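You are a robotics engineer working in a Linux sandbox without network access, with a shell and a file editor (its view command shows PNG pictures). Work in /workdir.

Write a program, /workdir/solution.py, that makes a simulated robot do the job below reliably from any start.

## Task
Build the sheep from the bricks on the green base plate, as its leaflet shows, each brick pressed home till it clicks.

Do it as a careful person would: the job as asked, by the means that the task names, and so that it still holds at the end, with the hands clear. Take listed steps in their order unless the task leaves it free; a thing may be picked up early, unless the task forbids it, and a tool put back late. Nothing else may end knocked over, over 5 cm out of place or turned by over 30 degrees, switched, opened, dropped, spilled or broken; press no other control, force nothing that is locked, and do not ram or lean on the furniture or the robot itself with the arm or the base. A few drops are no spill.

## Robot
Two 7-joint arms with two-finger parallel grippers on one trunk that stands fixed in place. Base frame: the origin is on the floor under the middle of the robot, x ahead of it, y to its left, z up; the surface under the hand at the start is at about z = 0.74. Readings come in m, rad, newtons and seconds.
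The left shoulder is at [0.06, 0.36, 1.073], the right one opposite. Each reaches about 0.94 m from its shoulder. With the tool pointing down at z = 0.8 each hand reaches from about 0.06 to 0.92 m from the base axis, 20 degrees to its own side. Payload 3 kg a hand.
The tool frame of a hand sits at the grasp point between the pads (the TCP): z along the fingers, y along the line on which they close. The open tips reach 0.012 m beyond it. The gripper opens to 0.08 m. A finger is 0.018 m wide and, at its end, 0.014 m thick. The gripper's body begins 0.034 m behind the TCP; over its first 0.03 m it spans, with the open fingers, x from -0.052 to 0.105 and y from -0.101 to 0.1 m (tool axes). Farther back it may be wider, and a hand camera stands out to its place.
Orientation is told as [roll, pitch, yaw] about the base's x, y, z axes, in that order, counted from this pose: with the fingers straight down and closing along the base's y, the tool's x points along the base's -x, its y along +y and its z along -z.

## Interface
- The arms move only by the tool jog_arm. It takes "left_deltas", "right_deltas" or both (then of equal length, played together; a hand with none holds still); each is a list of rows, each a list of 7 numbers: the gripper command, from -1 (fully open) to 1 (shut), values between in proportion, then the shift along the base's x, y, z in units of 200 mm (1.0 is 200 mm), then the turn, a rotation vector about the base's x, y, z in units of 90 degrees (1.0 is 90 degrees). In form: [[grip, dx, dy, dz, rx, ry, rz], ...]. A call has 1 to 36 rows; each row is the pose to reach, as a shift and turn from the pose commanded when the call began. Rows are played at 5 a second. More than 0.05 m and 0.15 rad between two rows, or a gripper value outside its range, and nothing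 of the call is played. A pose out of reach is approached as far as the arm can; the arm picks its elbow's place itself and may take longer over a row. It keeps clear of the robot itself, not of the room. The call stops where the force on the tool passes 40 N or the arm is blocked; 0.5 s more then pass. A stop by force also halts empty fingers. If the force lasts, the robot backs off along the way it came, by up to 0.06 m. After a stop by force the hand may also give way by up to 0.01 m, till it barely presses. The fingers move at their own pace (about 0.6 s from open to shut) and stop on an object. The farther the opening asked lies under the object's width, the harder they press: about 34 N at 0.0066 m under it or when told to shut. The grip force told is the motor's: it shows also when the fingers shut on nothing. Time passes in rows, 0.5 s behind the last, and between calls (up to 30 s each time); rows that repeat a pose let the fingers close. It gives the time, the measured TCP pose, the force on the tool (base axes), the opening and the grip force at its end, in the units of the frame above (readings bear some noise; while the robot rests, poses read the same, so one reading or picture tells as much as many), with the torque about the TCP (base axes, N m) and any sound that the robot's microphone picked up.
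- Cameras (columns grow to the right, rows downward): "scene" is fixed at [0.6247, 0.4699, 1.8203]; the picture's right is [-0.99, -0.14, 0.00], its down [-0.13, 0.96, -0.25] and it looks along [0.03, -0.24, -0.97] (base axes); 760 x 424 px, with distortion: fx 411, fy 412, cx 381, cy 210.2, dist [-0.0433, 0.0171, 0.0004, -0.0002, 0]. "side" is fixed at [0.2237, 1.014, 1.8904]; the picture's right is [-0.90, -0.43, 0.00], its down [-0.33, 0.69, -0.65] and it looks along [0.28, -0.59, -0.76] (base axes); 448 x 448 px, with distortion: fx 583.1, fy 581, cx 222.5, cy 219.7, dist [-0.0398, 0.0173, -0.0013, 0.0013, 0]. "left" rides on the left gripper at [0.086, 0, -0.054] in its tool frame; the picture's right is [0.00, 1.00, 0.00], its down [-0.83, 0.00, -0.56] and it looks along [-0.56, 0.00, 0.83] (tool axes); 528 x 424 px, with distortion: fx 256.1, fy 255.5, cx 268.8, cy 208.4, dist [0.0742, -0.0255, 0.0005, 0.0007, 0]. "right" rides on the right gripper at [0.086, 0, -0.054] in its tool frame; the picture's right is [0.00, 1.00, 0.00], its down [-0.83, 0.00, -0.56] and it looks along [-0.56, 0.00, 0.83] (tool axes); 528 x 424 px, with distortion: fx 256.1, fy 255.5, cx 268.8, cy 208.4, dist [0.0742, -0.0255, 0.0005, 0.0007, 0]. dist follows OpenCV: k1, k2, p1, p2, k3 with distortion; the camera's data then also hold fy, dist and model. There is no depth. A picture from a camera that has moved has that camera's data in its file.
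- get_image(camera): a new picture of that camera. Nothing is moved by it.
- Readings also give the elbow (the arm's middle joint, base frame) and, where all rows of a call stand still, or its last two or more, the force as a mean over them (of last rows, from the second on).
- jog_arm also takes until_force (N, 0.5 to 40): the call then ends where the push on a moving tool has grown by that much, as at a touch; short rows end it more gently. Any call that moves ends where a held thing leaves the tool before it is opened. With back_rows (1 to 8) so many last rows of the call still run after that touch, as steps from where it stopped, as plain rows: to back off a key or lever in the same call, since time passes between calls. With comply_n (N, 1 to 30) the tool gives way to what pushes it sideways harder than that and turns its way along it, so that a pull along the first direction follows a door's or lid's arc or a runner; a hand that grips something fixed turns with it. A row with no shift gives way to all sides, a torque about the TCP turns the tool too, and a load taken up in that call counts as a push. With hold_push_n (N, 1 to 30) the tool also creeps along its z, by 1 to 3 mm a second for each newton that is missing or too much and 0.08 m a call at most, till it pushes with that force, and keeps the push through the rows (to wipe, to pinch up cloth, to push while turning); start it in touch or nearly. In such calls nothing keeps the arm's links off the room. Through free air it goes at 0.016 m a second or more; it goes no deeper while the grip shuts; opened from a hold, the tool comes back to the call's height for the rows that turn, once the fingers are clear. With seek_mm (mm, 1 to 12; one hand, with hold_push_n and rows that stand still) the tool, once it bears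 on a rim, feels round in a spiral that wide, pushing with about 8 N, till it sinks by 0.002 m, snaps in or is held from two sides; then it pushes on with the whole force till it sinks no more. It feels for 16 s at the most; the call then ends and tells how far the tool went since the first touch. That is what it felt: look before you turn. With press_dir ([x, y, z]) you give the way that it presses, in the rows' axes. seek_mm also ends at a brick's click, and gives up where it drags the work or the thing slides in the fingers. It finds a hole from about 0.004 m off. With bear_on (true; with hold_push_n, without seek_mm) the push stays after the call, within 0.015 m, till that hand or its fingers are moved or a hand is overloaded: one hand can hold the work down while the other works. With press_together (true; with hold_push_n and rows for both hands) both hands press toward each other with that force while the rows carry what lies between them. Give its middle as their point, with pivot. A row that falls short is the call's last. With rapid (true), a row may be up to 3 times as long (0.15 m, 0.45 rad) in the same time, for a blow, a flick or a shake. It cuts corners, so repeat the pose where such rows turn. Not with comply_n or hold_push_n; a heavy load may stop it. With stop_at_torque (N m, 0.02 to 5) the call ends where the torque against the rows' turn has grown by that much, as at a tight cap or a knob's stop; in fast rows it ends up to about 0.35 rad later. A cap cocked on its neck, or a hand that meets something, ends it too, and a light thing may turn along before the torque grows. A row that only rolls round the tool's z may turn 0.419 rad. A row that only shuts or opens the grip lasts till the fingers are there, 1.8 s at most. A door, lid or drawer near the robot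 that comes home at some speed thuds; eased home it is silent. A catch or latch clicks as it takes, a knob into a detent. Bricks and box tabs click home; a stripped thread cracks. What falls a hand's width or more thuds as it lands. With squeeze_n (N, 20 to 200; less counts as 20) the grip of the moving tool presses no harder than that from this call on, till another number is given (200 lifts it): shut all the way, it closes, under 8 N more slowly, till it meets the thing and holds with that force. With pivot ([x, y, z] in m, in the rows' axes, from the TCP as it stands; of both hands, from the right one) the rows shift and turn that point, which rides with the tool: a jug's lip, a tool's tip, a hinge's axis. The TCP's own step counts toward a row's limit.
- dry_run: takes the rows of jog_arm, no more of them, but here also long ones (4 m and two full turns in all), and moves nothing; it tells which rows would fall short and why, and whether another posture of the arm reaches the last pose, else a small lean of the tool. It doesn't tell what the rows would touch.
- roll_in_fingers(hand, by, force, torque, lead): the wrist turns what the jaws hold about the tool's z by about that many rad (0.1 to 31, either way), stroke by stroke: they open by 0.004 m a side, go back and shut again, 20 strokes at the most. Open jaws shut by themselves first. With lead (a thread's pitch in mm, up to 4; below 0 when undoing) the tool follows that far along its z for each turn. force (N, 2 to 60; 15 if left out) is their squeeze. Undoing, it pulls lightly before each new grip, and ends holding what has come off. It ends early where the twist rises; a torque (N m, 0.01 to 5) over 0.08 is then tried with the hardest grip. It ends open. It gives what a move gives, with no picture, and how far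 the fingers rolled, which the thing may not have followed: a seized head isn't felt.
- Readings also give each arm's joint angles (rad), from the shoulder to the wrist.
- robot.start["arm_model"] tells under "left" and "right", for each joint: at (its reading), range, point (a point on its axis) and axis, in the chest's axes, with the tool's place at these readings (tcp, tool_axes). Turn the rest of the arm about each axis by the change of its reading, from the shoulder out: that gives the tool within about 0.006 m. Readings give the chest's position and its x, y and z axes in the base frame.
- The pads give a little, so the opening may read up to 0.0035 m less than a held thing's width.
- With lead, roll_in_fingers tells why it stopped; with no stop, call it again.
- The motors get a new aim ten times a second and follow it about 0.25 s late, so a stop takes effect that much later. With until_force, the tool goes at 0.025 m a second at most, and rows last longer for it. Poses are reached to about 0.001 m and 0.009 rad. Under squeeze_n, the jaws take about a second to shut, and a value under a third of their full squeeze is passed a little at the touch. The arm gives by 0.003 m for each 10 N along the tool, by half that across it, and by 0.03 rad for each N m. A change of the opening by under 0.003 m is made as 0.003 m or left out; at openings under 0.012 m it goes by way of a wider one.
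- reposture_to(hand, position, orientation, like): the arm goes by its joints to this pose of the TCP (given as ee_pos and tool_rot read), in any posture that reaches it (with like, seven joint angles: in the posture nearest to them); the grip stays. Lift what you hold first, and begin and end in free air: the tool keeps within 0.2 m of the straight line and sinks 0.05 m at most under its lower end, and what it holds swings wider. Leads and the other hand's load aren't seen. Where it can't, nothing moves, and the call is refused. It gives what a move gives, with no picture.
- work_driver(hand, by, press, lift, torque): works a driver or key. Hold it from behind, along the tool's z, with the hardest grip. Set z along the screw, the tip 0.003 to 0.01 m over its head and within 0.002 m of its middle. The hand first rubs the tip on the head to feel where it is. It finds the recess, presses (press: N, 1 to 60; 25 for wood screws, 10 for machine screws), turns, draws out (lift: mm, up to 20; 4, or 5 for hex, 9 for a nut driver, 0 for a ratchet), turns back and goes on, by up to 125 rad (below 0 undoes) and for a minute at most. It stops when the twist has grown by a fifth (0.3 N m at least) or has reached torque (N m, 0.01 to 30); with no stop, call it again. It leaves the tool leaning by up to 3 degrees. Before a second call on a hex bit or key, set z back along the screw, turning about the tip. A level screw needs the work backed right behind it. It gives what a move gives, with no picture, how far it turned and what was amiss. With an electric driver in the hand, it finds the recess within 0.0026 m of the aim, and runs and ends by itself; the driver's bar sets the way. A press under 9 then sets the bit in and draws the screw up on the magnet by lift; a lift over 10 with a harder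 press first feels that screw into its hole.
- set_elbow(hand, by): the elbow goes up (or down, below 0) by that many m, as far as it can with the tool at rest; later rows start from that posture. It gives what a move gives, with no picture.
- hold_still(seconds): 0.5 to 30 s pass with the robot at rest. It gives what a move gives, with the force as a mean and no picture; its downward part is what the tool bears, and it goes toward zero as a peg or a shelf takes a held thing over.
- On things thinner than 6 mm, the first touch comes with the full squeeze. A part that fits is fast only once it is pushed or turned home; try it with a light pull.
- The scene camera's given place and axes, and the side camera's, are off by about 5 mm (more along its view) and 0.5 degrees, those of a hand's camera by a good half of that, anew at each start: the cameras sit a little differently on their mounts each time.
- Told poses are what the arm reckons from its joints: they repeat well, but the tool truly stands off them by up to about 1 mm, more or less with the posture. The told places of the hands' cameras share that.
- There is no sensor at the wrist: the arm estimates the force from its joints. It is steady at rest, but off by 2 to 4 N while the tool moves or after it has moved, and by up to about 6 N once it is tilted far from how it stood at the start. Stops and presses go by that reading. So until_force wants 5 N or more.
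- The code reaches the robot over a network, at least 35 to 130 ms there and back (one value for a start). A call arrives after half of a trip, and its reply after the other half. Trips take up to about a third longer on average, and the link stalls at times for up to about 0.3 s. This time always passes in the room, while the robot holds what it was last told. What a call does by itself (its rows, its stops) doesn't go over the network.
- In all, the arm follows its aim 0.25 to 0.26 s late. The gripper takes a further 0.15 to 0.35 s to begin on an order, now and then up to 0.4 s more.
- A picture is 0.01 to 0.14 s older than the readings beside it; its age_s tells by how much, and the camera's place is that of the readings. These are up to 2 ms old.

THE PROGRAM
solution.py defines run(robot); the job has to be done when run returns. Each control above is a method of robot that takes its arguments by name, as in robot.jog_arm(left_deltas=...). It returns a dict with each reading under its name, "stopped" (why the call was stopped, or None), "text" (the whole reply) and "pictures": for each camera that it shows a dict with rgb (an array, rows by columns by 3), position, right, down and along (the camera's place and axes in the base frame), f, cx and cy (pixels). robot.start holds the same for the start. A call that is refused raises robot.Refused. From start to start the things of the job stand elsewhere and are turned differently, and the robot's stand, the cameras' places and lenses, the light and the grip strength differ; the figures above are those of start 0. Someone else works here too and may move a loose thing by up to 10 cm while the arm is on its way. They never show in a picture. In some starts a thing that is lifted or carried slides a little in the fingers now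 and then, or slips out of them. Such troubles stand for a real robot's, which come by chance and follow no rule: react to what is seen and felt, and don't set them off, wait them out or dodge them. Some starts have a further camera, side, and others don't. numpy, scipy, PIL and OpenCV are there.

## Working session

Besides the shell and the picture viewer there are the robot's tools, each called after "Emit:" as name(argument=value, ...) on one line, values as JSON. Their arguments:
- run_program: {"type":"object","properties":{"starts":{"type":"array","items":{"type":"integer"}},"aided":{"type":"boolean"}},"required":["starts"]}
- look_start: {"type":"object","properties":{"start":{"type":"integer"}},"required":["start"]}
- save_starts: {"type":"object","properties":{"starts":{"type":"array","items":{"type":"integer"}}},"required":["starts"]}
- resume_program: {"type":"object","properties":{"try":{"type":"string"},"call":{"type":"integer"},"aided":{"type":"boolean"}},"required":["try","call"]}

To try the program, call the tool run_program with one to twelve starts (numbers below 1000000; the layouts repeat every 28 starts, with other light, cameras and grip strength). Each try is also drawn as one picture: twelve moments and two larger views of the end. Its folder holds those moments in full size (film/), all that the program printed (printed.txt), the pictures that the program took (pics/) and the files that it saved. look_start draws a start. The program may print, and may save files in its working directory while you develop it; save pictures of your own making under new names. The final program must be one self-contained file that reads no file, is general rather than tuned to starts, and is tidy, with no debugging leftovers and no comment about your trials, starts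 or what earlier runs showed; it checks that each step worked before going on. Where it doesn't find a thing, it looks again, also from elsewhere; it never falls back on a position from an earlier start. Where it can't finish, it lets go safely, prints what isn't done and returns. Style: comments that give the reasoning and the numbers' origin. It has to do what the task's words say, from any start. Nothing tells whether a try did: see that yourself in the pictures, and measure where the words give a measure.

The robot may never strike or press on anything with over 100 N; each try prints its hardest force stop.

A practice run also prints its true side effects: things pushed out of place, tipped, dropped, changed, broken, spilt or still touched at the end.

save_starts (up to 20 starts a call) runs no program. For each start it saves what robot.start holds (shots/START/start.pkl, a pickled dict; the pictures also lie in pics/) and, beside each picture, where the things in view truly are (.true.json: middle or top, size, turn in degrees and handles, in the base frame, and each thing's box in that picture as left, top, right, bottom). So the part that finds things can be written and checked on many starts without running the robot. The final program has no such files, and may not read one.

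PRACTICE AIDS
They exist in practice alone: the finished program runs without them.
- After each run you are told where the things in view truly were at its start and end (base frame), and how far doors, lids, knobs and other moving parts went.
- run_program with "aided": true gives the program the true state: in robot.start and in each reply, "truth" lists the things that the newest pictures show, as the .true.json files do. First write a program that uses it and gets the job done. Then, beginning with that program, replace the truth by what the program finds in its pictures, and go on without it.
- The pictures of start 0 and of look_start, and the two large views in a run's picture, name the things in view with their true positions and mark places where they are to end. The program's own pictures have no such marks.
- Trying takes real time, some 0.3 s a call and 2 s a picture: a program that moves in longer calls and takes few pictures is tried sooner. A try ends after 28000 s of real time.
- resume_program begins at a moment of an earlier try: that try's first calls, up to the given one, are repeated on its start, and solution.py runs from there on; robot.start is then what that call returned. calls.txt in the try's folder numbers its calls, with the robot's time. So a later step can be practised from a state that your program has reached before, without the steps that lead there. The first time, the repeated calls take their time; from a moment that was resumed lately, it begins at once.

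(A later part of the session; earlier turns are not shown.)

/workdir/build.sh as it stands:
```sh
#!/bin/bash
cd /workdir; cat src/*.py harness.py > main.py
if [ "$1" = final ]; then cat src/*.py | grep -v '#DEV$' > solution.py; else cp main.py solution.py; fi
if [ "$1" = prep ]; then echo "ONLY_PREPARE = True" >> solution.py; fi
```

Emit:
run_program(starts=[281,282,283,284,285,286,287,288,289,290,291,292])

```text
start 281: the program ran to its end; ended at 778 s after 512 calls; force stops 0; side effects: none; picture: runs/042_start281/film.png
truly, at the start (base frame, m): green base plate middle [0.492, 0.226, 0.745], turned 120.0 degrees; black two-by-two brick middle [0.632, 0.223, 0.752], turned 120.0 degrees; black two-by-two brick middle [0.699, 0.241, 0.752], turned -117.0 degrees; white two-by-six building plate middle [0.676, 0.44, 0.745], turned 19.0 degrees; white two-by-four brick middle [0.733, 0.346, 0.752], turned 14.0 degrees; white two-by-four brick middle [0.653, 0.518, 0.752], turned 139.0 degrees; white two-by-four brick middle [0.596, 0.062, 0.752], turned -89.0 degrees; white two-by-two sloped brick middle [0.85, 0.645, 0.752], turned 74.0 degrees; white two-by-two brick middle [0.75, 0.059, 0.752], turned 36.0 degrees; white two-by-four building plate middle [0.653, 0.606, 0.745], turned 114.0 degrees; red two-by-two building plate middle [0.474, 0.047, 0.745], turned 102.0 degrees; black two-by-three brick middle [0.643, 0.339, 0.752], turned 18.0 degrees; black one-by-four building plate middle [0.526, 0.456, 0.745], turned 91.0 degrees; black two-by-two sloped brick middle [0.746, 0.139, 0.752], turned 57.0 degrees; white one-by-two brick middle [0.473, 0.444, 0.752], turned 165.0 degrees; yellow round brick middle [0.873,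 -0.01, 0.752], turned 66.0 degrees
truly, at the end (base frame, m): green base plate middle [0.495, 0.224, 0.745], turned 119.0 degrees; black two-by-two brick middle [0.51, 0.196, 0.758], turned 119.0 degrees; black two-by-two brick middle [0.479, 0.252, 0.758], turned -151.0 degrees; white two-by-six building plate middle [0.495, 0.224, 0.771], turned -61.0 degrees; white two-by-four brick middle [0.479, 0.252, 0.784], turned -61.0 degrees; white two-by-four brick middle [0.495, 0.224, 0.803], turned 119.0 degrees; white two-by-four brick middle [0.51, 0.196, 0.784], turned -61.0 degrees; white two-by-two sloped brick middle [0.518, 0.182, 0.803], turned -61.0 degrees; white two-by-two brick middle [0.472, 0.266, 0.803], turned 29.0 degrees; white two-by-four building plate middle [0.495, 0.224, 0.816], turned 119.0 degrees; red two-by-two building plate middle [0.472, 0.266, 0.816], turned 119.0 degrees; black two-by-three brick middle [0.468, 0.273, 0.828], turned -61.0 degrees; black one-by-four building plate middle [0.475, 0.259, 0.841], turned 29.0 degrees; black two-by-two sloped brick middle [0.464, 0.28, 0.848], turned 119.0 degrees; white one-by-two brick middle [0.475, 0.259, 0.854], turned -151.0 degrees; yellow round brick middle [0.554, 0.184, 0.758], turned 29.0 degrees
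Starting afresh: the black slope isn't where it was.
Trying again: the white slope has missed its studs.
Trying again: the red 2x2 plate has missed its studs.
Trying again: the black 2x3 brick has missed its studs.
Trying again: the black 2x3 brick has missed its studs.
The sheep is built.

start 282: the program ran to its end; ended at 742 s after 484 calls; force stops 1, the hardest at 40 N; side effects: none; picture: runs/042_start282/film.png
truly, at the start (base frame, m): green base plate middle [0.523, 0.299, 0.745], turned 95.0 degrees; black two-by-two brick middle [0.63, 0.326, 0.752], turned 13.0 degrees; black two-by-two brick middle [0.52, 0.07, 0.752], turned -26.0 degrees; white two-by-six building plate middle [0.773, -0.08, 0.745], turned -128.0 degrees; white two-by-four brick middle [0.363, 0.345, 0.752], turned -122.0 degrees; white two-by-four brick middle [0.734, 0.375, 0.752], turned 28.0 degrees; white two-by-four brick middle [0.65, 0.247, 0.752], turned -171.0 degrees; white two-by-two sloped brick middle [0.643, 0.409, 0.752], turned -74.0 degrees; white two-by-two brick middle [0.74, 0.148, 0.752], turned 28.0 degrees; white two-by-four building plate middle [0.594, 0.546, 0.745], turned -57.0 degrees; red two-by-two building plate middle [0.546, -0.032, 0.745], turned -151.0 degrees; black two-by-three brick middle [0.75, 0.266, 0.752], turned -125.0 degrees; black one-by-four building plate middle [0.636, 0.641, 0.745], turned 69.0 degrees; black two-by-two sloped brick middle [0.633, 0.19, 0.752], turned -60.0 degrees; white one-by-two brick middle [0.476, 0.552, 0.752], turned -169.0 degrees; yellow round brick middle [0.553, 0.166, 0.752], turned 160.0 degrees
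truly, at the end (base frame, m): green base plate middle [0.525, 0.299, 0.745], turned 94.0 degrees; black two-by-two brick middle [0.527, 0.267, 0.758], turned 4.0 degrees; black two-by-two brick middle [0.523, 0.331, 0.758], turned 4.0 degrees; white two-by-six building plate middle [0.525, 0.299, 0.771], turned -86.0 degrees; white two-by-four brick middle [0.522, 0.331, 0.784], turned -86.0 degrees; white two-by-four brick middle [0.525, 0.299, 0.803], turned 94.0 degrees; white two-by-four brick middle [0.527, 0.267, 0.784], turned -86.0 degrees; white two-by-two sloped brick middle [0.528, 0.251, 0.803], turned -86.0 degrees; white two-by-two brick middle [0.521, 0.347, 0.803], turned 94.0 degrees; white two-by-four building plate middle [0.525, 0.299, 0.816], turned -86.0 degrees; red two-by-two building plate middle [0.521, 0.347, 0.816], turned -86.0 degrees; black two-by-three brick middle [0.521, 0.355, 0.829], turned -86.0 degrees; black one-by-four building plate middle [0.522, 0.339, 0.841], turned 4.0 degrees; black two-by-two sloped brick middle [0.52, 0.363, 0.848], turned 94.0 degrees; white one-by-two brick middle [0.522, 0.339, 0.854], turned -176.0 degrees; yellow round brick middle [0.561, 0.237, 0.758], turned -86.0 degrees
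Trying again: the black 2x3 brick has missed its studs.
Trying again: the white 1x2 brick has missed its studs.
The sheep is built.

start 283: the program ran to its end; ended at 696 s after 463 calls; force stops 0; side effects: none; picture: runs/042_start283/film.png
truly, at the start (base frame, m): green base plate middle [0.563, 0.164, 0.745], turned -85.0 degrees; black two-by-two brick middle [0.364, 0.309, 0.752], turned 162.0 degrees; black two-by-two brick middle [0.664, 0.225, 0.752], turned -32.0 degrees; white two-by-six building plate middle [0.65, 0.331, 0.745], turned -80.0 degrees; white two-by-four brick middle [0.598, 0.439, 0.752], turned -59.0 degrees; white two-by-four brick middle [0.756, 0.608, 0.752], turned 147.0 degrees; white two-by-four brick middle [0.625, -0.047, 0.752], turned -1.0 degrees; white two-by-two sloped brick middle [0.42, 0.393, 0.752], turned -10.0 degrees; white two-by-two brick middle [0.883, -0.044, 0.752], turned 25.0 degrees; white two-by-four building plate middle [0.575, 0.546, 0.745], turned -153.0 degrees; red two-by-two building plate middle [0.392, 0.046, 0.745], turned 89.0 degrees; black two-by-three brick middle [0.527, -0.051, 0.752], turned -157.0 degrees; black one-by-four building plate middle [0.717, 0.521, 0.745], turned -10.0 degrees; black two-by-two sloped brick middle [0.665, 0.156, 0.752], turned -94.0 degrees; white one-by-two brick middle [0.496, 0.399, 0.752], turned 97.0 degrees; yellow round brick middle [0.458, 0.207, 0.752], turned -16.0 degrees
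truly, at the end (base frame, m): green base plate middle [0.563, 0.164, 0.745], turned -86.0 degrees; black two-by-two brick middle [0.566, 0.132, 0.758], turned -176.0 degrees; black two-by-two brick middle [0.561, 0.196, 0.758], turned -86.0 degrees; white two-by-six building plate middle [0.564, 0.164, 0.771], turned -86.0 degrees; white two-by-four brick middle [0.566, 0.132, 0.784], turned -86.0 degrees; white two-by-four brick middle [0.564, 0.164, 0.803], turned 94.0 degrees; white two-by-four brick middle [0.561, 0.196, 0.784], turned 94.0 degrees; white two-by-two sloped brick middle [0.56, 0.212, 0.803], turned 94.0 degrees; white two-by-two brick middle [0.567, 0.116, 0.803], turned 4.0 degrees; white two-by-four building plate middle [0.564, 0.164, 0.816], turned 94.0 degrees; red two-by-two building plate middle [0.567, 0.116, 0.816], turned 94.0 degrees; black two-by-three brick middle [0.568, 0.108, 0.829], turned -86.0 degrees; black one-by-four building plate middle [0.567, 0.124, 0.841], turned 4.0 degrees; black two-by-two sloped brick middle [0.568, 0.1, 0.848], turned -86.0 degrees; white one-by-two brick middle [0.567, 0.124, 0.854], turned 4.0 degrees; yellow round brick middle [0.527, 0.225, 0.758], turned 4.0 degrees
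The sheep is built.

start 284: the program ran to its end; ended at 1184 s after 681 calls; force stops 0; side effects: none; picture: runs/042_start284/film.png
truly, at the start (base frame, m): green base plate middle [0.484, 0.036, 0.745], turned 61.0 degrees; black two-by-two brick middle [0.575, 0.373, 0.752], turned -140.0 degrees; black two-by-two brick middle [0.576, -0.187, 0.752], turned 106.0 degrees; white two-by-six building plate middle [0.663, -0.009, 0.745], turned 25.0 degrees; white two-by-four brick middle [0.514, 0.277, 0.752], turned 164.0 degrees; white two-by-four brick middle [0.662, 0.585, 0.752], turned 132.0 degrees; white two-by-four brick middle [0.779, 0.247, 0.752], turned 8.0 degrees; white two-by-two sloped brick middle [0.81, 0.391, 0.752], turned 10.0 degrees; white two-by-two brick middle [0.704, 0.214, 0.752], turned 107.0 degrees; white two-by-four building plate middle [0.647, 0.481, 0.745], turned 132.0 degrees; red two-by-two building plate middle [0.617, -0.102, 0.745], turned 38.0 degrees; black two-by-three brick middle [0.596, 0.262, 0.752], turned 153.0 degrees; black one-by-four building plate middle [0.716, 0.328, 0.745], turned -142.0 degrees; black two-by-two sloped brick middle [0.788, -0.026, 0.752], turned -167.0 degrees; white one-by-two brick middle [0.806, 0.111, 0.752], turned -178.0 degrees; yellow round brick middle [0.726, -0.187, 0.752], turned 110.0 degrees
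truly, at the end (base frame, m): green base plate middle [0.468, -0.021, 0.745], turned 62.0 degrees; black two-by-two brick middle [0.454, -0.049, 0.758], turned 152.0 degrees; black two-by-two brick middle [0.483, 0.007, 0.758], turned 152.0 degrees; white two-by-six building plate middle [0.468, -0.021, 0.771], turned 62.0 degrees; white two-by-four brick middle [0.483, 0.007, 0.784], turned 62.0 degrees; white two-by-four brick middle [0.468, -0.021, 0.803], turned 62.0 degrees; white two-by-four brick middle [0.454, -0.049, 0.784], turned 62.0 degrees; white two-by-two sloped brick middle [0.491, 0.022, 0.803], turned 62.0 degrees; white two-by-two brick middle [0.446, -0.063, 0.803], turned 62.0 degrees; white two-by-four building plate middle [0.468, -0.021, 0.816], turned 62.0 degrees; red two-by-two building plate middle [0.446, -0.063, 0.816], turned 62.0 degrees; black two-by-three brick middle [0.442, -0.071, 0.828], turned 62.0 degrees; black one-by-four building plate middle [0.45, -0.057, 0.841], turned 152.0 degrees; black two-by-two sloped brick middle [0.438, -0.078, 0.848], turned -118.0 degrees; white one-by-two brick middle [0.45, -0.057, 0.854], turned 152.0 degrees; yellow round brick middle [0.47, 0.051, 0.758], turned 152.0 degrees
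Starting afresh: the base plate isn't where it was.
The sheep is built.

start 285: the program ran to its end; ended at 648 s after 432 calls; force stops 0; side effects: none; picture: runs/042_start285/film.png
truly, at the start (base frame, m): green base plate middle [0.519, 0.372, 0.745], turned -103.0 degrees; black two-by-two brick middle [0.617, 0.604, 0.752], turned -53.0 degrees; black two-by-two brick middle [0.741, 0.274, 0.752], turned 101.0 degrees; white two-by-six building plate middle [0.663, 0.253, 0.745], turned -91.0 degrees; white two-by-four brick middle [0.692, 0.354, 0.752], turned -36.0 degrees; white two-by-four brick middle [0.381, 0.723, 0.752], turned -55.0 degrees; white two-by-four brick middle [0.494, 0.035, 0.752], turned 136.0 degrees; white two-by-two sloped brick middle [0.774, 0.54, 0.752], turned -63.0 degrees; white two-by-two brick middle [0.655, -0.052, 0.752], turned -49.0 degrees; white two-by-four building plate middle [0.705, 0.604, 0.745], turned -71.0 degrees; red two-by-two building plate middle [0.737, 0.421, 0.745], turned 170.0 degrees; black two-by-three brick middle [0.588, -0.012, 0.752], turned -66.0 degrees; black one-by-four building plate middle [0.504, 0.613, 0.745], turned -44.0 degrees; black two-by-two sloped brick middle [0.45, 0.111, 0.752], turned 154.0 degrees; white one-by-two brick middle [0.831, 0.692, 0.752], turned -43.0 degrees; yellow round brick middle [0.388, 0.296, 0.752], turned 109.0 degrees
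truly, at the end (base frame, m): green base plate middle [0.52, 0.374, 0.745], turned -103.0 degrees; black two-by-two brick middle [0.513, 0.343, 0.758], turned -103.0 degrees; black two-by-two brick middle [0.527, 0.405, 0.758], turned 167.0 degrees; white two-by-six building plate middle [0.52, 0.374, 0.771], turned -103.0 degrees; white two-by-four brick middle [0.527, 0.405, 0.784], turned -103.0 degrees; white two-by-four brick middle [0.52, 0.374, 0.803], turned -103.0 degrees; white two-by-four brick middle [0.513, 0.343, 0.784], turned -103.0 degrees; white two-by-two sloped brick middle [0.531, 0.421, 0.803], turned 77.0 degrees; white two-by-two brick middle [0.509, 0.327, 0.803], turned -13.0 degrees; white two-by-four building plate middle [0.52, 0.374, 0.816], turned -103.0 degrees; red two-by-two building plate middle [0.509, 0.327, 0.816], turned 77.0 degrees; black two-by-three brick middle [0.507, 0.32, 0.829], turned -103.0 degrees; black one-by-four building plate middle [0.511, 0.335, 0.841], turned -13.0 degrees; black two-by-two sloped brick middle [0.505, 0.312, 0.848], turned -103.0 degrees; white one-by-two brick middle [0.511, 0.335, 0.854], turned -14.0 degrees; yellow round brick middle [0.503, 0.444, 0.758], turned -103.0 degrees
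The sheep is built.

start 286: the program ran to its end; ended at 726 s after 492 calls; force stops 0; side effects: none; picture: runs/042_start286/film.png
truly, at the start (base frame, m): green base plate middle [0.597, 0.359, 0.745], turned 27.0 degrees; black two-by-two brick middle [0.685, 0.223, 0.752], turned -11.0 degrees; black two-by-two brick middle [0.758, 0.324, 0.752], turned 19.0 degrees; white two-by-six building plate middle [0.679, 0.151, 0.745], turned -165.0 degrees; white two-by-four brick middle [0.497, 0.474, 0.752], turned -10.0 degrees; white two-by-four brick middle [0.567, 0.637, 0.752], turned -57.0 degrees; white two-by-four brick middle [0.377, 0.262, 0.752], turned -103.0 degrees; white two-by-two sloped brick middle [0.79, 0.596, 0.752], turned 44.0 degrees; white two-by-two brick middle [0.575, 0.063, 0.752], turned 95.0 degrees; white two-by-four building plate middle [0.676, 0.547, 0.745], turned 104.0 degrees; red two-by-two building plate middle [0.394, 0.174, 0.745], turned -108.0 degrees; black two-by-three brick middle [0.435, 0.349, 0.752], turned -83.0 degrees; black one-by-four building plate middle [0.696, 0.709, 0.745], turned -80.0 degrees; black two-by-two sloped brick middle [0.533, 0.173, 0.752], turned 100.0 degrees; white one-by-two brick middle [0.791, 0.698, 0.752], turned -87.0 degrees; yellow round brick middle [0.704, 0.071, 0.752], turned -71.0 degrees
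truly, at the end (base frame, m): green base plate middle [0.598, 0.359, 0.745], turned 26.0 degrees; black two-by-two brick middle [0.627, 0.373, 0.758], turned 27.0 degrees; black two-by-two brick middle [0.57, 0.344, 0.758], turned 26.0 degrees; white two-by-six building plate middle [0.598, 0.359, 0.771], turned -154.0 degrees; white two-by-four brick middle [0.627, 0.373, 0.784], turned 26.0 degrees; white two-by-four brick middle [0.598, 0.359, 0.803], turned -153.0 degrees; white two-by-four brick middle [0.57, 0.344, 0.784], turned -154.0 degrees; white two-by-two sloped brick middle [0.641, 0.38, 0.803], turned 27.0 degrees; white two-by-two brick middle [0.555, 0.337, 0.803], turned 116.0 degrees; white two-by-four building plate middle [0.598, 0.359, 0.816], turned 27.0 degrees; red two-by-two building plate middle [0.555, 0.337, 0.816], turned -64.0 degrees; black two-by-three brick middle [0.548, 0.334, 0.829], turned -153.0 degrees; black one-by-four building plate middle [0.562, 0.341, 0.841], turned -63.0 degrees; black two-by-two sloped brick middle [0.541, 0.33, 0.848], turned -153.0 degrees; white one-by-two brick middle [0.562, 0.341, 0.854], turned -63.0 degrees; yellow round brick middle [0.641, 0.416, 0.758], turned -64.0 degrees
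Trying again: the white slope has missed its studs.
Trying again: the black 1x4 plate has missed its studs.
Trying again: the black 1x4 plate has missed its studs.
The sheep is built.

start 287: the program ran to its end; ended at 915 s after 566 calls; force stops 0; side effects: none; picture: runs/042_start287/film.png
truly, at the start (base frame, m): green base plate middle [0.548, 0.291, 0.745], turned 87.0 degrees; black two-by-two brick middle [0.439, 0.257, 0.752], turned -27.0 degrees; black two-by-two brick middle [0.677, 0.178, 0.752], turned -38.0 degrees; white two-by-six building plate middle [0.687, -0.141, 0.745], turned 179.0 degrees; white two-by-four brick middle [0.517, 0.418, 0.752], turned -25.0 degrees; white two-by-four brick middle [0.605, 0.557, 0.752], turned 162.0 degrees; white two-by-four brick middle [0.752, -0.214, 0.752], turned -30.0 degrees; white two-by-two sloped brick middle [0.736, 0.295, 0.752], turned -96.0 degrees; white two-by-two brick middle [0.593, 0.02, 0.752], turned -170.0 degrees; white two-by-four building plate middle [0.676, 0.106, 0.745], turned -138.0 degrees; red two-by-two building plate middle [0.531, 0.147, 0.745], turned 120.0 degrees; black two-by-three brick middle [0.445, 0.161, 0.752], turned -62.0 degrees; black one-by-four building plate middle [0.626, 0.294, 0.745], turned -94.0 degrees; black two-by-two sloped brick middle [0.775, -0.024, 0.752], turned -136.0 degrees; white one-by-two brick middle [0.915, 0.464, 0.752], turned -122.0 degrees; yellow round brick middle [0.713, -0.054, 0.752], turned 21.0 degrees
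truly, at the end (base frame, m): green base plate middle [0.549, 0.295, 0.745], turned 85.0 degrees; black two-by-two brick middle [0.551, 0.327, 0.758], turned -5.0 degrees; black two-by-two brick middle [0.546, 0.263, 0.758], turned -5.0 degrees; white two-by-six building plate middle [0.549, 0.295, 0.771], turned -95.0 degrees; white two-by-four brick middle [0.551, 0.327, 0.784], turned 85.0 degrees; white two-by-four brick middle [0.546, 0.263, 0.784], turned 85.0 degrees; white two-by-four brick middle [0.549, 0.295, 0.803], turned 85.0 degrees; white two-by-two sloped brick middle [0.553, 0.343, 0.803], turned 85.0 degrees; white two-by-two brick middle [0.544, 0.247, 0.803], turned -95.0 degrees; white two-by-four building plate middle [0.549, 0.295, 0.816], turned -95.0 degrees; red two-by-two building plate middle [0.544, 0.247, 0.816], turned 175.0 degrees; black two-by-three brick middle [0.544, 0.239, 0.829], turned -95.0 degrees; black one-by-four building plate middle [0.545, 0.255, 0.841], turned -5.0 degrees; black two-by-two sloped brick middle [0.543, 0.231, 0.848], turned -95.0 degrees; white one-by-two brick middle [0.545, 0.255, 0.854], turned 175.0 degrees; yellow round brick middle [0.522, 0.362, 0.758], turned -5.0 degrees
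Starting afresh: the white 2x4 brick doesn't sit right in the fingers.
Trying again: the white 2x4 brick has missed its studs.
Starting afresh: the black 2x3 brick has slipped out of the fingers.
The sheep is built.

start 288: the program ran to its end; ended at 739 s after 482 calls; force stops 0; side effects: none; picture: runs/042_start288/film.png
truly, at the start (base frame, m): green base plate middle [0.632, 0.35, 0.745], turned -9.0 degrees; black two-by-two brick middle [0.769, 0.45, 0.752], turned 22.0 degrees; black two-by-two brick middle [0.73, 0.217, 0.752], turned -176.0 degrees; white two-by-six building plate middle [0.569, 0.104, 0.745], turned -138.0 degrees; white two-by-four brick middle [0.773, 0.656, 0.752], turned -40.0 degrees; white two-by-four brick middle [0.623, 0.639, 0.752], turned -166.0 degrees; white two-by-four brick middle [0.788, 0.538, 0.752], turned 70.0 degrees; white two-by-two sloped brick middle [0.697, 0.664, 0.752], turned 128.0 degrees; white two-by-two brick middle [0.472, 0.258, 0.752], turned -148.0 degrees; white two-by-four building plate middle [0.506, 0.468, 0.745], turned 95.0 degrees; red two-by-two building plate middle [0.633, 0.248, 0.745], turned -91.0 degrees; black two-by-three brick middle [0.445, 0.176, 0.752], turned -53.0 degrees; black one-by-four building plate middle [0.626, 0.461, 0.745], turned 174.0 degrees; black two-by-two sloped brick middle [0.742, 0.034, 0.752], turned -61.0 degrees; white one-by-two brick middle [0.878, 0.331, 0.752], turned 130.0 degrees; yellow round brick middle [0.835, 0.26, 0.752], turned -99.0 degrees
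truly, at the end (base frame, m): green base plate middle [0.632, 0.345, 0.745], turned -11.0 degrees; black two-by-two brick middle [0.6, 0.351, 0.758], turned -11.0 degrees; black two-by-two brick middle [0.663, 0.339, 0.758], turned 169.0 degrees; white two-by-six building plate middle [0.632, 0.345, 0.771], turned 169.0 degrees; white two-by-four brick middle [0.632, 0.345, 0.803], turned -11.0 degrees; white two-by-four brick middle [0.6, 0.351, 0.784], turned 169.0 degrees; white two-by-four brick middle [0.663, 0.339, 0.784], turned -11.0 degrees; white two-by-two sloped brick middle [0.679, 0.336, 0.803], turned -11.0 degrees; white two-by-two brick middle [0.585, 0.354, 0.803], turned -101.0 degrees; white two-by-four building plate middle [0.632, 0.345, 0.816], turned 169.0 degrees; red two-by-two building plate middle [0.585, 0.354, 0.816], turned 169.0 degrees; black two-by-three brick middle [0.577, 0.356, 0.829], turned -11.0 degrees; black one-by-four building plate middle [0.592, 0.353, 0.841], turned 79.0 degrees; black two-by-two sloped brick middle [0.569, 0.358, 0.848], turned 169.0 degrees; white one-by-two brick middle [0.592, 0.353, 0.854], turned 79.0 degrees; yellow round brick middle [0.701, 0.365, 0.758], turned 169.0 degrees
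Trying again: the white 1x2 brick has missed its studs.
The sheep is built.

start 289: the program ran to its end; ended at 717 s after 461 calls; force stops 0; side effects: none; picture: runs/042_start289/film.png
truly, at the start (base frame, m): green base plate middle [0.671, 0.177, 0.745], turned -111.0 degrees; black two-by-two brick middle [0.582, 0.381, 0.752], turned -138.0 degrees; black two-by-two brick middle [0.498, 0.161, 0.752], turned -115.0 degrees; white two-by-six building plate middle [0.462, 0.058, 0.745], turned -130.0 degrees; white two-by-four brick middle [0.689, 0.385, 0.752], turned -50.0 degrees; white two-by-four brick middle [0.722, 0.501, 0.752], turned 153.0 degrees; white two-by-four brick middle [0.736, -0.049, 0.752], turned 102.0 degrees; white two-by-two sloped brick middle [0.821, 0.221, 0.752], turned 173.0 degrees; white two-by-two brick middle [0.562, 0.054, 0.752], turned 159.0 degrees; white two-by-four building plate middle [0.442, 0.554, 0.745], turned 112.0 degrees; red two-by-two building plate middle [0.72, -0.142, 0.745], turned 57.0 degrees; black two-by-three brick middle [0.811, 0.073, 0.752], turned -86.0 degrees; black one-by-four building plate middle [0.539, 0.287, 0.745], turned -19.0 degrees; black two-by-two sloped brick middle [0.752, 0.048, 0.752], turned 81.0 degrees; white one-by-two brick middle [0.429, 0.248, 0.752], turned -136.0 degrees; yellow round brick middle [0.561, -0.187, 0.752], turned -81.0 degrees
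truly, at the end (base frame, m): green base plate middle [0.669, 0.178, 0.745], turned -109.0 degrees; black two-by-two brick middle [0.659, 0.148, 0.758], turned 161.0 degrees; black two-by-two brick middle [0.68, 0.208, 0.758], turned -109.0 degrees; white two-by-six building plate middle [0.669, 0.178, 0.771], turned -109.0 degrees; white two-by-four brick middle [0.68, 0.208, 0.784], turned -109.0 degrees; white two-by-four brick middle [0.669, 0.178, 0.803], turned 71.0 degrees; white two-by-four brick middle [0.659, 0.148, 0.784], turned 71.0 degrees; white two-by-two sloped brick middle [0.685, 0.224, 0.803], turned 71.0 degrees; white two-by-two brick middle [0.654, 0.133, 0.803], turned 161.0 degrees; white two-by-four building plate middle [0.669, 0.178, 0.816], turned 71.0 degrees; red two-by-two building plate middle [0.654, 0.133, 0.816], turned 71.0 degrees; black two-by-three brick middle [0.651, 0.125, 0.829], turned 71.0 degrees; black one-by-four building plate middle [0.656, 0.14, 0.841], turned -19.0 degrees; black two-by-two sloped brick middle [0.648, 0.118, 0.848], turned -109.0 degrees; white one-by-two brick middle [0.656, 0.14, 0.854], turned 161.0 degrees; yellow round brick middle [0.66, 0.249, 0.758], turned -19.0 degrees
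The sheep is built.

start 290: the program ran to its end; ended at 685 s after 462 calls; force stops 0; side effects: none; picture: runs/042_start290/film.png
truly, at the start (base frame, m): green base plate middle [0.438, 0.468, 0.745], turned -119.0 degrees; black two-by-two brick middle [0.693, 0.489, 0.752], turned 56.0 degrees; black two-by-two brick middle [0.721, 0.235, 0.752], turned -48.0 degrees; white two-by-six building plate middle [0.731, 0.34, 0.745], turned -4.0 degrees; white two-by-four brick middle [0.781, 0.682, 0.752], turned 97.0 degrees; white two-by-four brick middle [0.733, 0.598, 0.752], turned 150.0 degrees; white two-by-four brick middle [0.59, 0.181, 0.752], turned 74.0 degrees; white two-by-two sloped brick middle [0.502, 0.767, 0.752], turned 64.0 degrees; white two-by-two brick middle [0.605, 0.254, 0.752], turned -32.0 degrees; white two-by-four building plate middle [0.482, 0.673, 0.745], turned -51.0 degrees; red two-by-two building plate middle [0.766, 0.122, 0.745], turned 84.0 degrees; black two-by-three brick middle [0.489, 0.287, 0.752], turned 49.0 degrees; black one-by-four building plate middle [0.611, 0.415, 0.745], turned 58.0 degrees; black two-by-two sloped brick middle [0.476, 0.134, 0.752], turned 67.0 degrees; white one-by-two brick middle [0.652, 0.724, 0.752], turned -133.0 degrees; yellow round brick middle [0.614, 0.067, 0.752], turned 99.0 degrees
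truly, at the end (base frame, m): green base plate middle [0.434, 0.47, 0.745], turned -119.0 degrees; black two-by-two brick middle [0.449, 0.498, 0.758], turned 61.0 degrees; black two-by-two brick middle [0.418, 0.442, 0.758], turned -29.0 degrees; white two-by-six building plate middle [0.434, 0.47, 0.771], turned 61.0 degrees; white two-by-four brick middle [0.434, 0.47, 0.803], turned 61.0 degrees; white two-by-four brick middle [0.449, 0.498, 0.784], turned 61.0 degrees; white two-by-four brick middle [0.418, 0.442, 0.784], turned 61.0 degrees; white two-by-two sloped brick middle [0.457, 0.512, 0.803], turned 61.0 degrees; white two-by-two brick middle [0.41, 0.428, 0.803], turned -29.0 degrees; white two-by-four building plate middle [0.434, 0.47, 0.816], turned -119.0 degrees; red two-by-two building plate middle [0.41, 0.428, 0.816], turned 151.0 degrees; black two-by-three brick middle [0.406, 0.421, 0.829], turned 61.0 degrees; black one-by-four building plate middle [0.414, 0.435, 0.841], turned 151.0 degrees; black two-by-two sloped brick middle [0.403, 0.414, 0.848], turned -119.0 degrees; white one-by-two brick middle [0.414, 0.435, 0.854], turned 151.0 degrees; yellow round brick middle [0.437, 0.541, 0.758], turned 151.0 degrees
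Trying again: the black 1x4 plate has missed its studs.
Trying again: the black 1x4 plate has missed its studs.
Trying again: the black 1x4 plate has missed its studs.
Trying again: the white 1x2 brick has missed its studs.
The sheep is built.

start 291: the program ran to its end; ended at 711 s after 456 calls; force stops 0; side effects: none; picture: runs/042_start291/film.png
truly, at the start (base frame, m): green base plate middle [0.497, 0.296, 0.745], turned 90.0 degrees; black two-by-two brick middle [0.538, 0.107, 0.752], turned -131.0 degrees; black two-by-two brick middle [0.75, 0.011, 0.752], turned -129.0 degrees; white two-by-six building plate middle [0.627, 0.185, 0.745], turned 131.0 degrees; white two-by-four brick middle [0.774, 0.381, 0.752], turned -62.0 degrees; white two-by-four brick middle [0.423, 0.43, 0.752], turned -32.0 degrees; white two-by-four brick middle [0.388, 0.188, 0.752], turned -102.0 degrees; white two-by-two sloped brick middle [0.678, 0.278, 0.752], turned 108.0 degrees; white two-by-two brick middle [0.616, -0.075, 0.752], turned 38.0 degrees; white two-by-four building plate middle [0.68, 0.439, 0.745], turned -148.0 degrees; red two-by-two building plate middle [0.701, -0.078, 0.745], turned 169.0 degrees; black two-by-three brick middle [0.864, -0.045, 0.752], turned -28.0 degrees; black one-by-four building plate middle [0.638, 0.364, 0.745], turned 160.0 degrees; black two-by-two sloped brick middle [0.677, 0.026, 0.752], turned -168.0 degrees; white one-by-two brick middle [0.677, 0.549, 0.752], turned -60.0 degrees; yellow round brick middle [0.449, 0.026, 0.752], turned -60.0 degrees
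truly, at the end (base frame, m): green base plate middle [0.497, 0.294, 0.745], turned 90.0 degrees; black two-by-two brick middle [0.497, 0.262, 0.758], turned -90.0 degrees; black two-by-two brick middle [0.497, 0.326, 0.758], turned -90.0 degrees; white two-by-six building plate middle [0.497, 0.294, 0.771], turned 90.0 degrees; white two-by-four brick middle [0.497, 0.294, 0.803], turned -90.0 degrees; white two-by-four brick middle [0.497, 0.326, 0.784], turned -90.0 degrees; white two-by-four brick middle [0.497, 0.262, 0.784], turned -90.0 degrees; white two-by-two sloped brick middle [0.497, 0.246, 0.803], turned -90.0 degrees; white two-by-two brick middle [0.497, 0.342, 0.803], turned 90.0 degrees; white two-by-four building plate middle [0.497, 0.294, 0.816], turned -90.0 degrees; red two-by-two building plate middle [0.497, 0.342, 0.816], turned -180.0 degrees; black two-by-three brick middle [0.497, 0.35, 0.829], turned 90.0 degrees; black one-by-four building plate middle [0.497, 0.334, 0.841], turned -180.0 degrees; black two-by-two sloped brick middle [0.497, 0.358, 0.848], turned 90.0 degrees; white one-by-two brick middle [0.497, 0.334, 0.854], turned 0.0 degrees; yellow round brick middle [0.529, 0.23, 0.758], turned -90.0 degrees
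The sheep is built.

start 292: the program ran to its end; ended at 658 s after 430 calls; force stops 0; side effects: none; picture: runs/042_start292/film.png
truly, at the start (base frame, m): green base plate middle [0.509, 0.323, 0.745], turned -50.0 degrees; black two-by-two brick middle [0.674, 0.419, 0.752], turned 52.0 degrees; black two-by-two brick middle [0.75, 0.151, 0.752], turned 88.0 degrees; white two-by-six building plate middle [0.391, 0.05, 0.745], turned 20.0 degrees; white two-by-four brick middle [0.68, 0.212, 0.752], turned -113.0 degrees; white two-by-four brick middle [0.486, 0.65, 0.752], turned 75.0 degrees; white two-by-four brick middle [0.61, 0.117, 0.752], turned -150.0 degrees; white two-by-two sloped brick middle [0.747, 0.301, 0.752], turned 54.0 degrees; white two-by-two brick middle [0.608, -0.094, 0.752], turned 140.0 degrees; white two-by-four building plate middle [0.448, 0.537, 0.745], turned -78.0 degrees; red two-by-two building plate middle [0.638, -0.017, 0.745], turned -65.0 degrees; black two-by-three brick middle [0.521, 0.152, 0.752], turned 52.0 degrees; black one-by-four building plate middle [0.714, 0.552, 0.745], turned -112.0 degrees; black two-by-two sloped brick middle [0.675, 0.357, 0.752], turned -126.0 degrees; white one-by-two brick middle [0.463, 0.454, 0.752], turned 167.0 degrees; yellow round brick middle [0.703, -0.025, 0.752], turned 75.0 degrees
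truly, at the end (base frame, m): green base plate middle [0.511, 0.321, 0.745], turned -51.0 degrees; black two-by-two brick middle [0.531, 0.296, 0.758], turned 39.0 degrees; black two-by-two brick middle [0.49, 0.345, 0.758], turned 39.0 degrees; white two-by-six building plate middle [0.511, 0.321, 0.771], turned 129.0 degrees; white two-by-four brick middle [0.531, 0.296, 0.784], turned -50.0 degrees; white two-by-four brick middle [0.511, 0.321, 0.803], turned -50.0 degrees; white two-by-four brick middle [0.49, 0.345, 0.784], turned -51.0 degrees; white two-by-two sloped brick middle [0.541, 0.284, 0.803], turned -50.0 degrees; white two-by-two brick middle [0.48, 0.358, 0.803], turned -141.0 degrees; white two-by-four building plate middle [0.51, 0.321, 0.816], turned -50.0 degrees; red two-by-two building plate middle [0.48, 0.358, 0.816], turned -51.0 degrees; black two-by-three brick middle [0.475, 0.364, 0.829], turned 130.0 degrees; black one-by-four building plate middle [0.485, 0.351, 0.841], turned -140.0 degrees; black two-by-two sloped brick middle [0.47, 0.37, 0.848], turned 130.0 degrees; white one-by-two brick middle [0.485, 0.351, 0.854], turned -140.0 degrees; yellow round brick middle [0.576, 0.291, 0.758], turned 40.0 degrees
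The sheep is built.
```

```bash
cd /workdir && head -3 runs/042_start282/calls.txt | cut -c1-260; echo ...; grep -n -i -E "stop|force" runs/042_start282/calls.txt | grep -v -i "until_force" | cut -c1-260 | head -20; echo; cat runs/042_start284/printed.txt; sed -n 1,60p runs/042_start284/calls.txt | cut -c1-140
```

```text
1 1.0 s jog_arm
2 4.2 s jog_arm
3 5.4 s jog_arm
...

Starting afresh: the base plate isn't where it was.
The sheep is built.
1 4.0 s jog_arm
2 5.2 s jog_arm
3 7.4 s jog_arm
4 8.4 s jog_arm
5 8.6 s get_image
6 11.3 s jog_arm
7 11.4 s get_image
8 15.9 s jog_arm
9 17.4 s jog_arm
10 18.3 s set_elbow
11 20.7 s jog_arm
12 20.8 s get_image
13 23.5 s jog_arm
14 23.6 s get_image
15 27.0 s jog_arm
16 27.1 s get_image
17 30.0 s jog_arm
18 30.1 s get_image
19 34.4 s jog_arm
20 34.5 s get_image
21 37.4 s jog_arm
22 37.5 s get_image
23 42.3 s jog_arm
24 43.5 s jog_arm
25 43.6 s get_image
26 48.5 s jog_arm
27 49.7 s jog_arm
28 49.9 s get_image
29 54.9 s jog_arm
30 56.1 s jog_arm
31 56.2 s get_image
32 61.7 s jog_arm
33 63.1 s jog_arm
34 63.2 s get_image
35 67.9 s jog_arm
36 71.7 s jog_arm
37 71.8 s get_image
38 75.9 s jog_arm
39 76.0 s get_image
40 77.7 s jog_arm
41 81.7 s jog_arm
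42 84.3 s jog_arm
43 88.5 s jog_arm
44 90.5 s jog_arm
45 91.7 s jog_arm
46 91.8 s get_image
47 93.6 s jog_arm
48 97.6 s jog_arm
49 99.4 s jog_arm
50 100.3 s set_elbow
51 104.4 s jog_arm
52 107.0 s jog_arm
53 108.2 s jog_arm
54 108.3 s get_image
55 109.9 s jog_arm
56 113.9 s jog_arm
57 115.7 s jog_arm
58 115.8 s get_image
59 117.5 s jog_arm
60 117.6 s get_image
```

View /workdir/runs/042_start284/film.png

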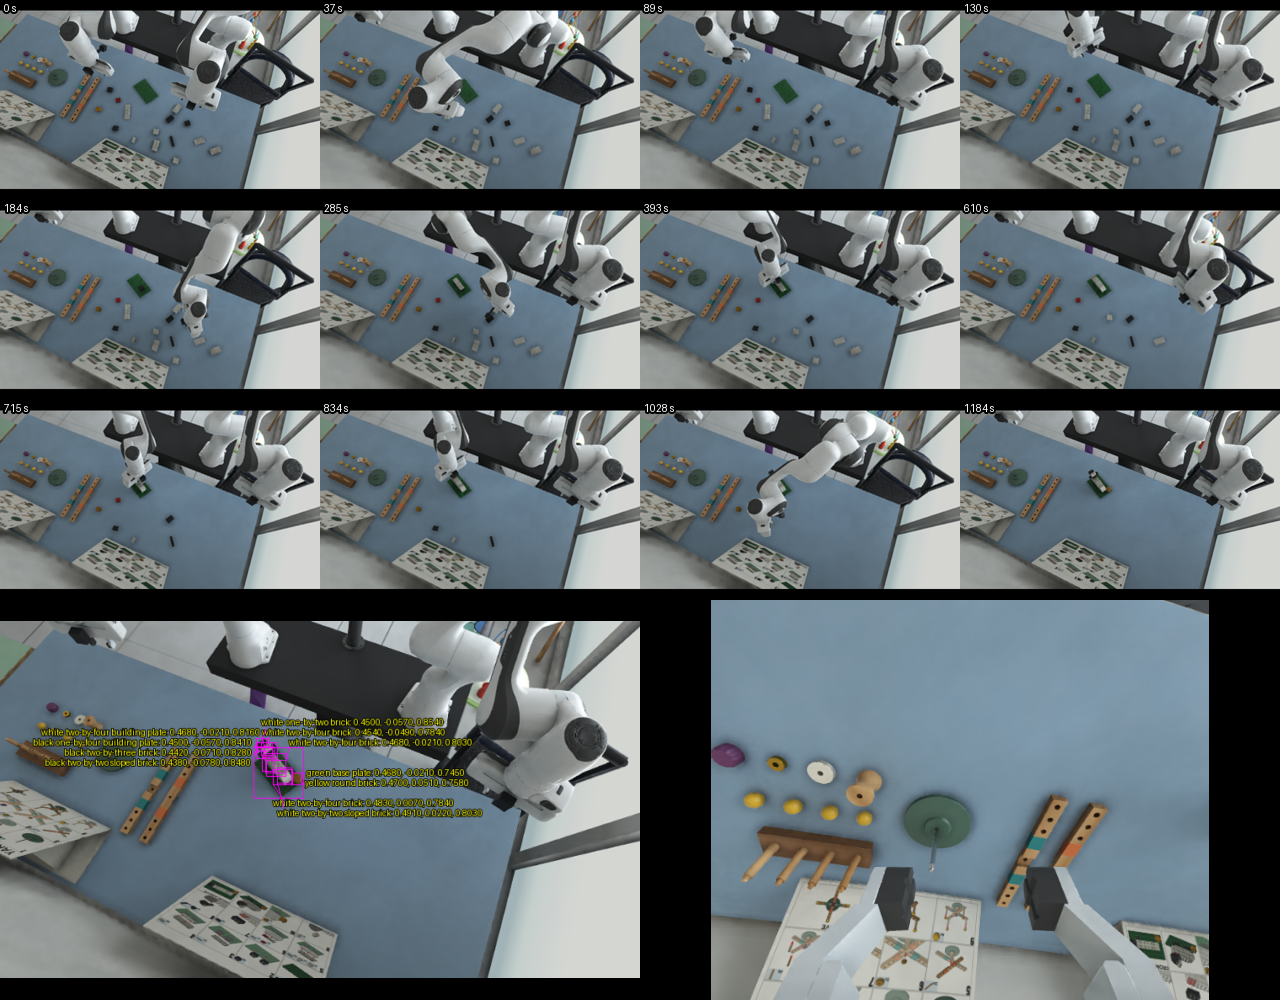

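```bash
cd /workdir && cp solution.py final_tested.py && ./build.sh && wc -l solution.py && grep -n "stopped" solution.py | head -20
```

```text
2259 solution.py
704:        """Run through poses and come to rest at the last; raises Snag if stopped."""
720:            trouble = reply["stopped"] or short
733:                raise (OutOfReach if short else Stopped)(f"the {self.side} arm stopped: {trouble}")
2219:            if r.get('stopped') or r.get('heard'): trace('reply', r.get('stopped'), r.get('heard'))
```

Emit:
run_program(starts=[282], aided=true)

```text
start 282: the program ran to its end; ended at 842 s after 556 calls; force stops 0; side effects: none; picture: runs/043_start282/film.png
truly, at the start (base frame, m): green base plate middle [0.523, 0.299, 0.745], turned 95.0 degrees; black two-by-two brick middle [0.63, 0.326, 0.752], turned 13.0 degrees; black two-by-two brick middle [0.52, 0.07, 0.752], turned -26.0 degrees; white two-by-six building plate middle [0.773, -0.08, 0.745], turned -128.0 degrees; white two-by-four brick middle [0.363, 0.345, 0.752], turned -122.0 degrees; white two-by-four brick middle [0.734, 0.375, 0.752], turned 28.0 degrees; white two-by-four brick middle [0.65, 0.247, 0.752], turned -171.0 degrees; white two-by-two sloped brick middle [0.643, 0.409, 0.752], turned -74.0 degrees; white two-by-two brick middle [0.74, 0.148, 0.752], turned 28.0 degrees; white two-by-four building plate middle [0.594, 0.546, 0.745], turned -57.0 degrees; red two-by-two building plate middle [0.546, -0.032, 0.745], turned -151.0 degrees; black two-by-three brick middle [0.75, 0.266, 0.752], turned -125.0 degrees; black one-by-four building plate middle [0.636, 0.641, 0.745], turned 69.0 degrees; black two-by-two sloped brick middle [0.633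, 0.19, 0.752], turned -60.0 degrees; white one-by-two brick middle [0.476, 0.552, 0.752], turned -169.0 degrees; yellow round brick middle [0.553, 0.166, 0.752], turned 160.0 degrees
truly, at the end (base frame, m): green base plate middle [0.44, 0.248, 0.745], turned 87.0 degrees; black two-by-two brick middle [0.441, 0.28, 0.758], turned -3.0 degrees; black two-by-two brick middle [0.438, 0.216, 0.758], turned -3.0 degrees; white two-by-six building plate middle [0.44, 0.248, 0.771], turned -93.0 degrees; white two-by-four brick middle [0.438, 0.216, 0.784], turned -93.0 degrees; white two-by-four brick middle [0.439, 0.248, 0.803], turned 87.0 degrees; white two-by-four brick middle [0.441, 0.28, 0.784], turned 87.0 degrees; white two-by-two sloped brick middle [0.437, 0.2, 0.803], turned -93.0 degrees; white two-by-two brick middle [0.442, 0.296, 0.803], turned 87.0 degrees; white two-by-four building plate middle [0.439, 0.248, 0.816], turned -93.0 degrees; red two-by-two building plate middle [0.442, 0.296, 0.816], turned -93.0 degrees; black two-by-three brick middle [0.442, 0.304, 0.828], turned -93.0 degrees; black one-by-four building plate middle [0.441, 0.288, 0.841], turned -3.0 degrees; black two-by-two sloped brick middle [0.443, 0.312, 0.848], turned 87.0 degrees; white one-by-two brick middle [0.441, 0.288, 0.854], turned 177.0 degrees; yellow round brick middle [0.468, 0.182, 0.758], turned 87.0 degrees
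Starting afresh: the base plate isn't where it was.
Trying again: the white 2x4 plate has missed its studs.
Trying again: the white 2x4 plate has missed its studs.
Trying again: the white 2x4 plate has missed its studs.
Trying again: the black 2x3 brick has missed its studs.
Trying again: the black 2x3 brick has missed its studs.
The sheep is built.
```

```bash
cd /workdir && cp final_tested.py solution.py && cmp solution.py final_d.py && cmp solution.py runs/042_start292/solution.py && echo restored && wc -l solution.py
```

```text
restored
2144 solution.py
```

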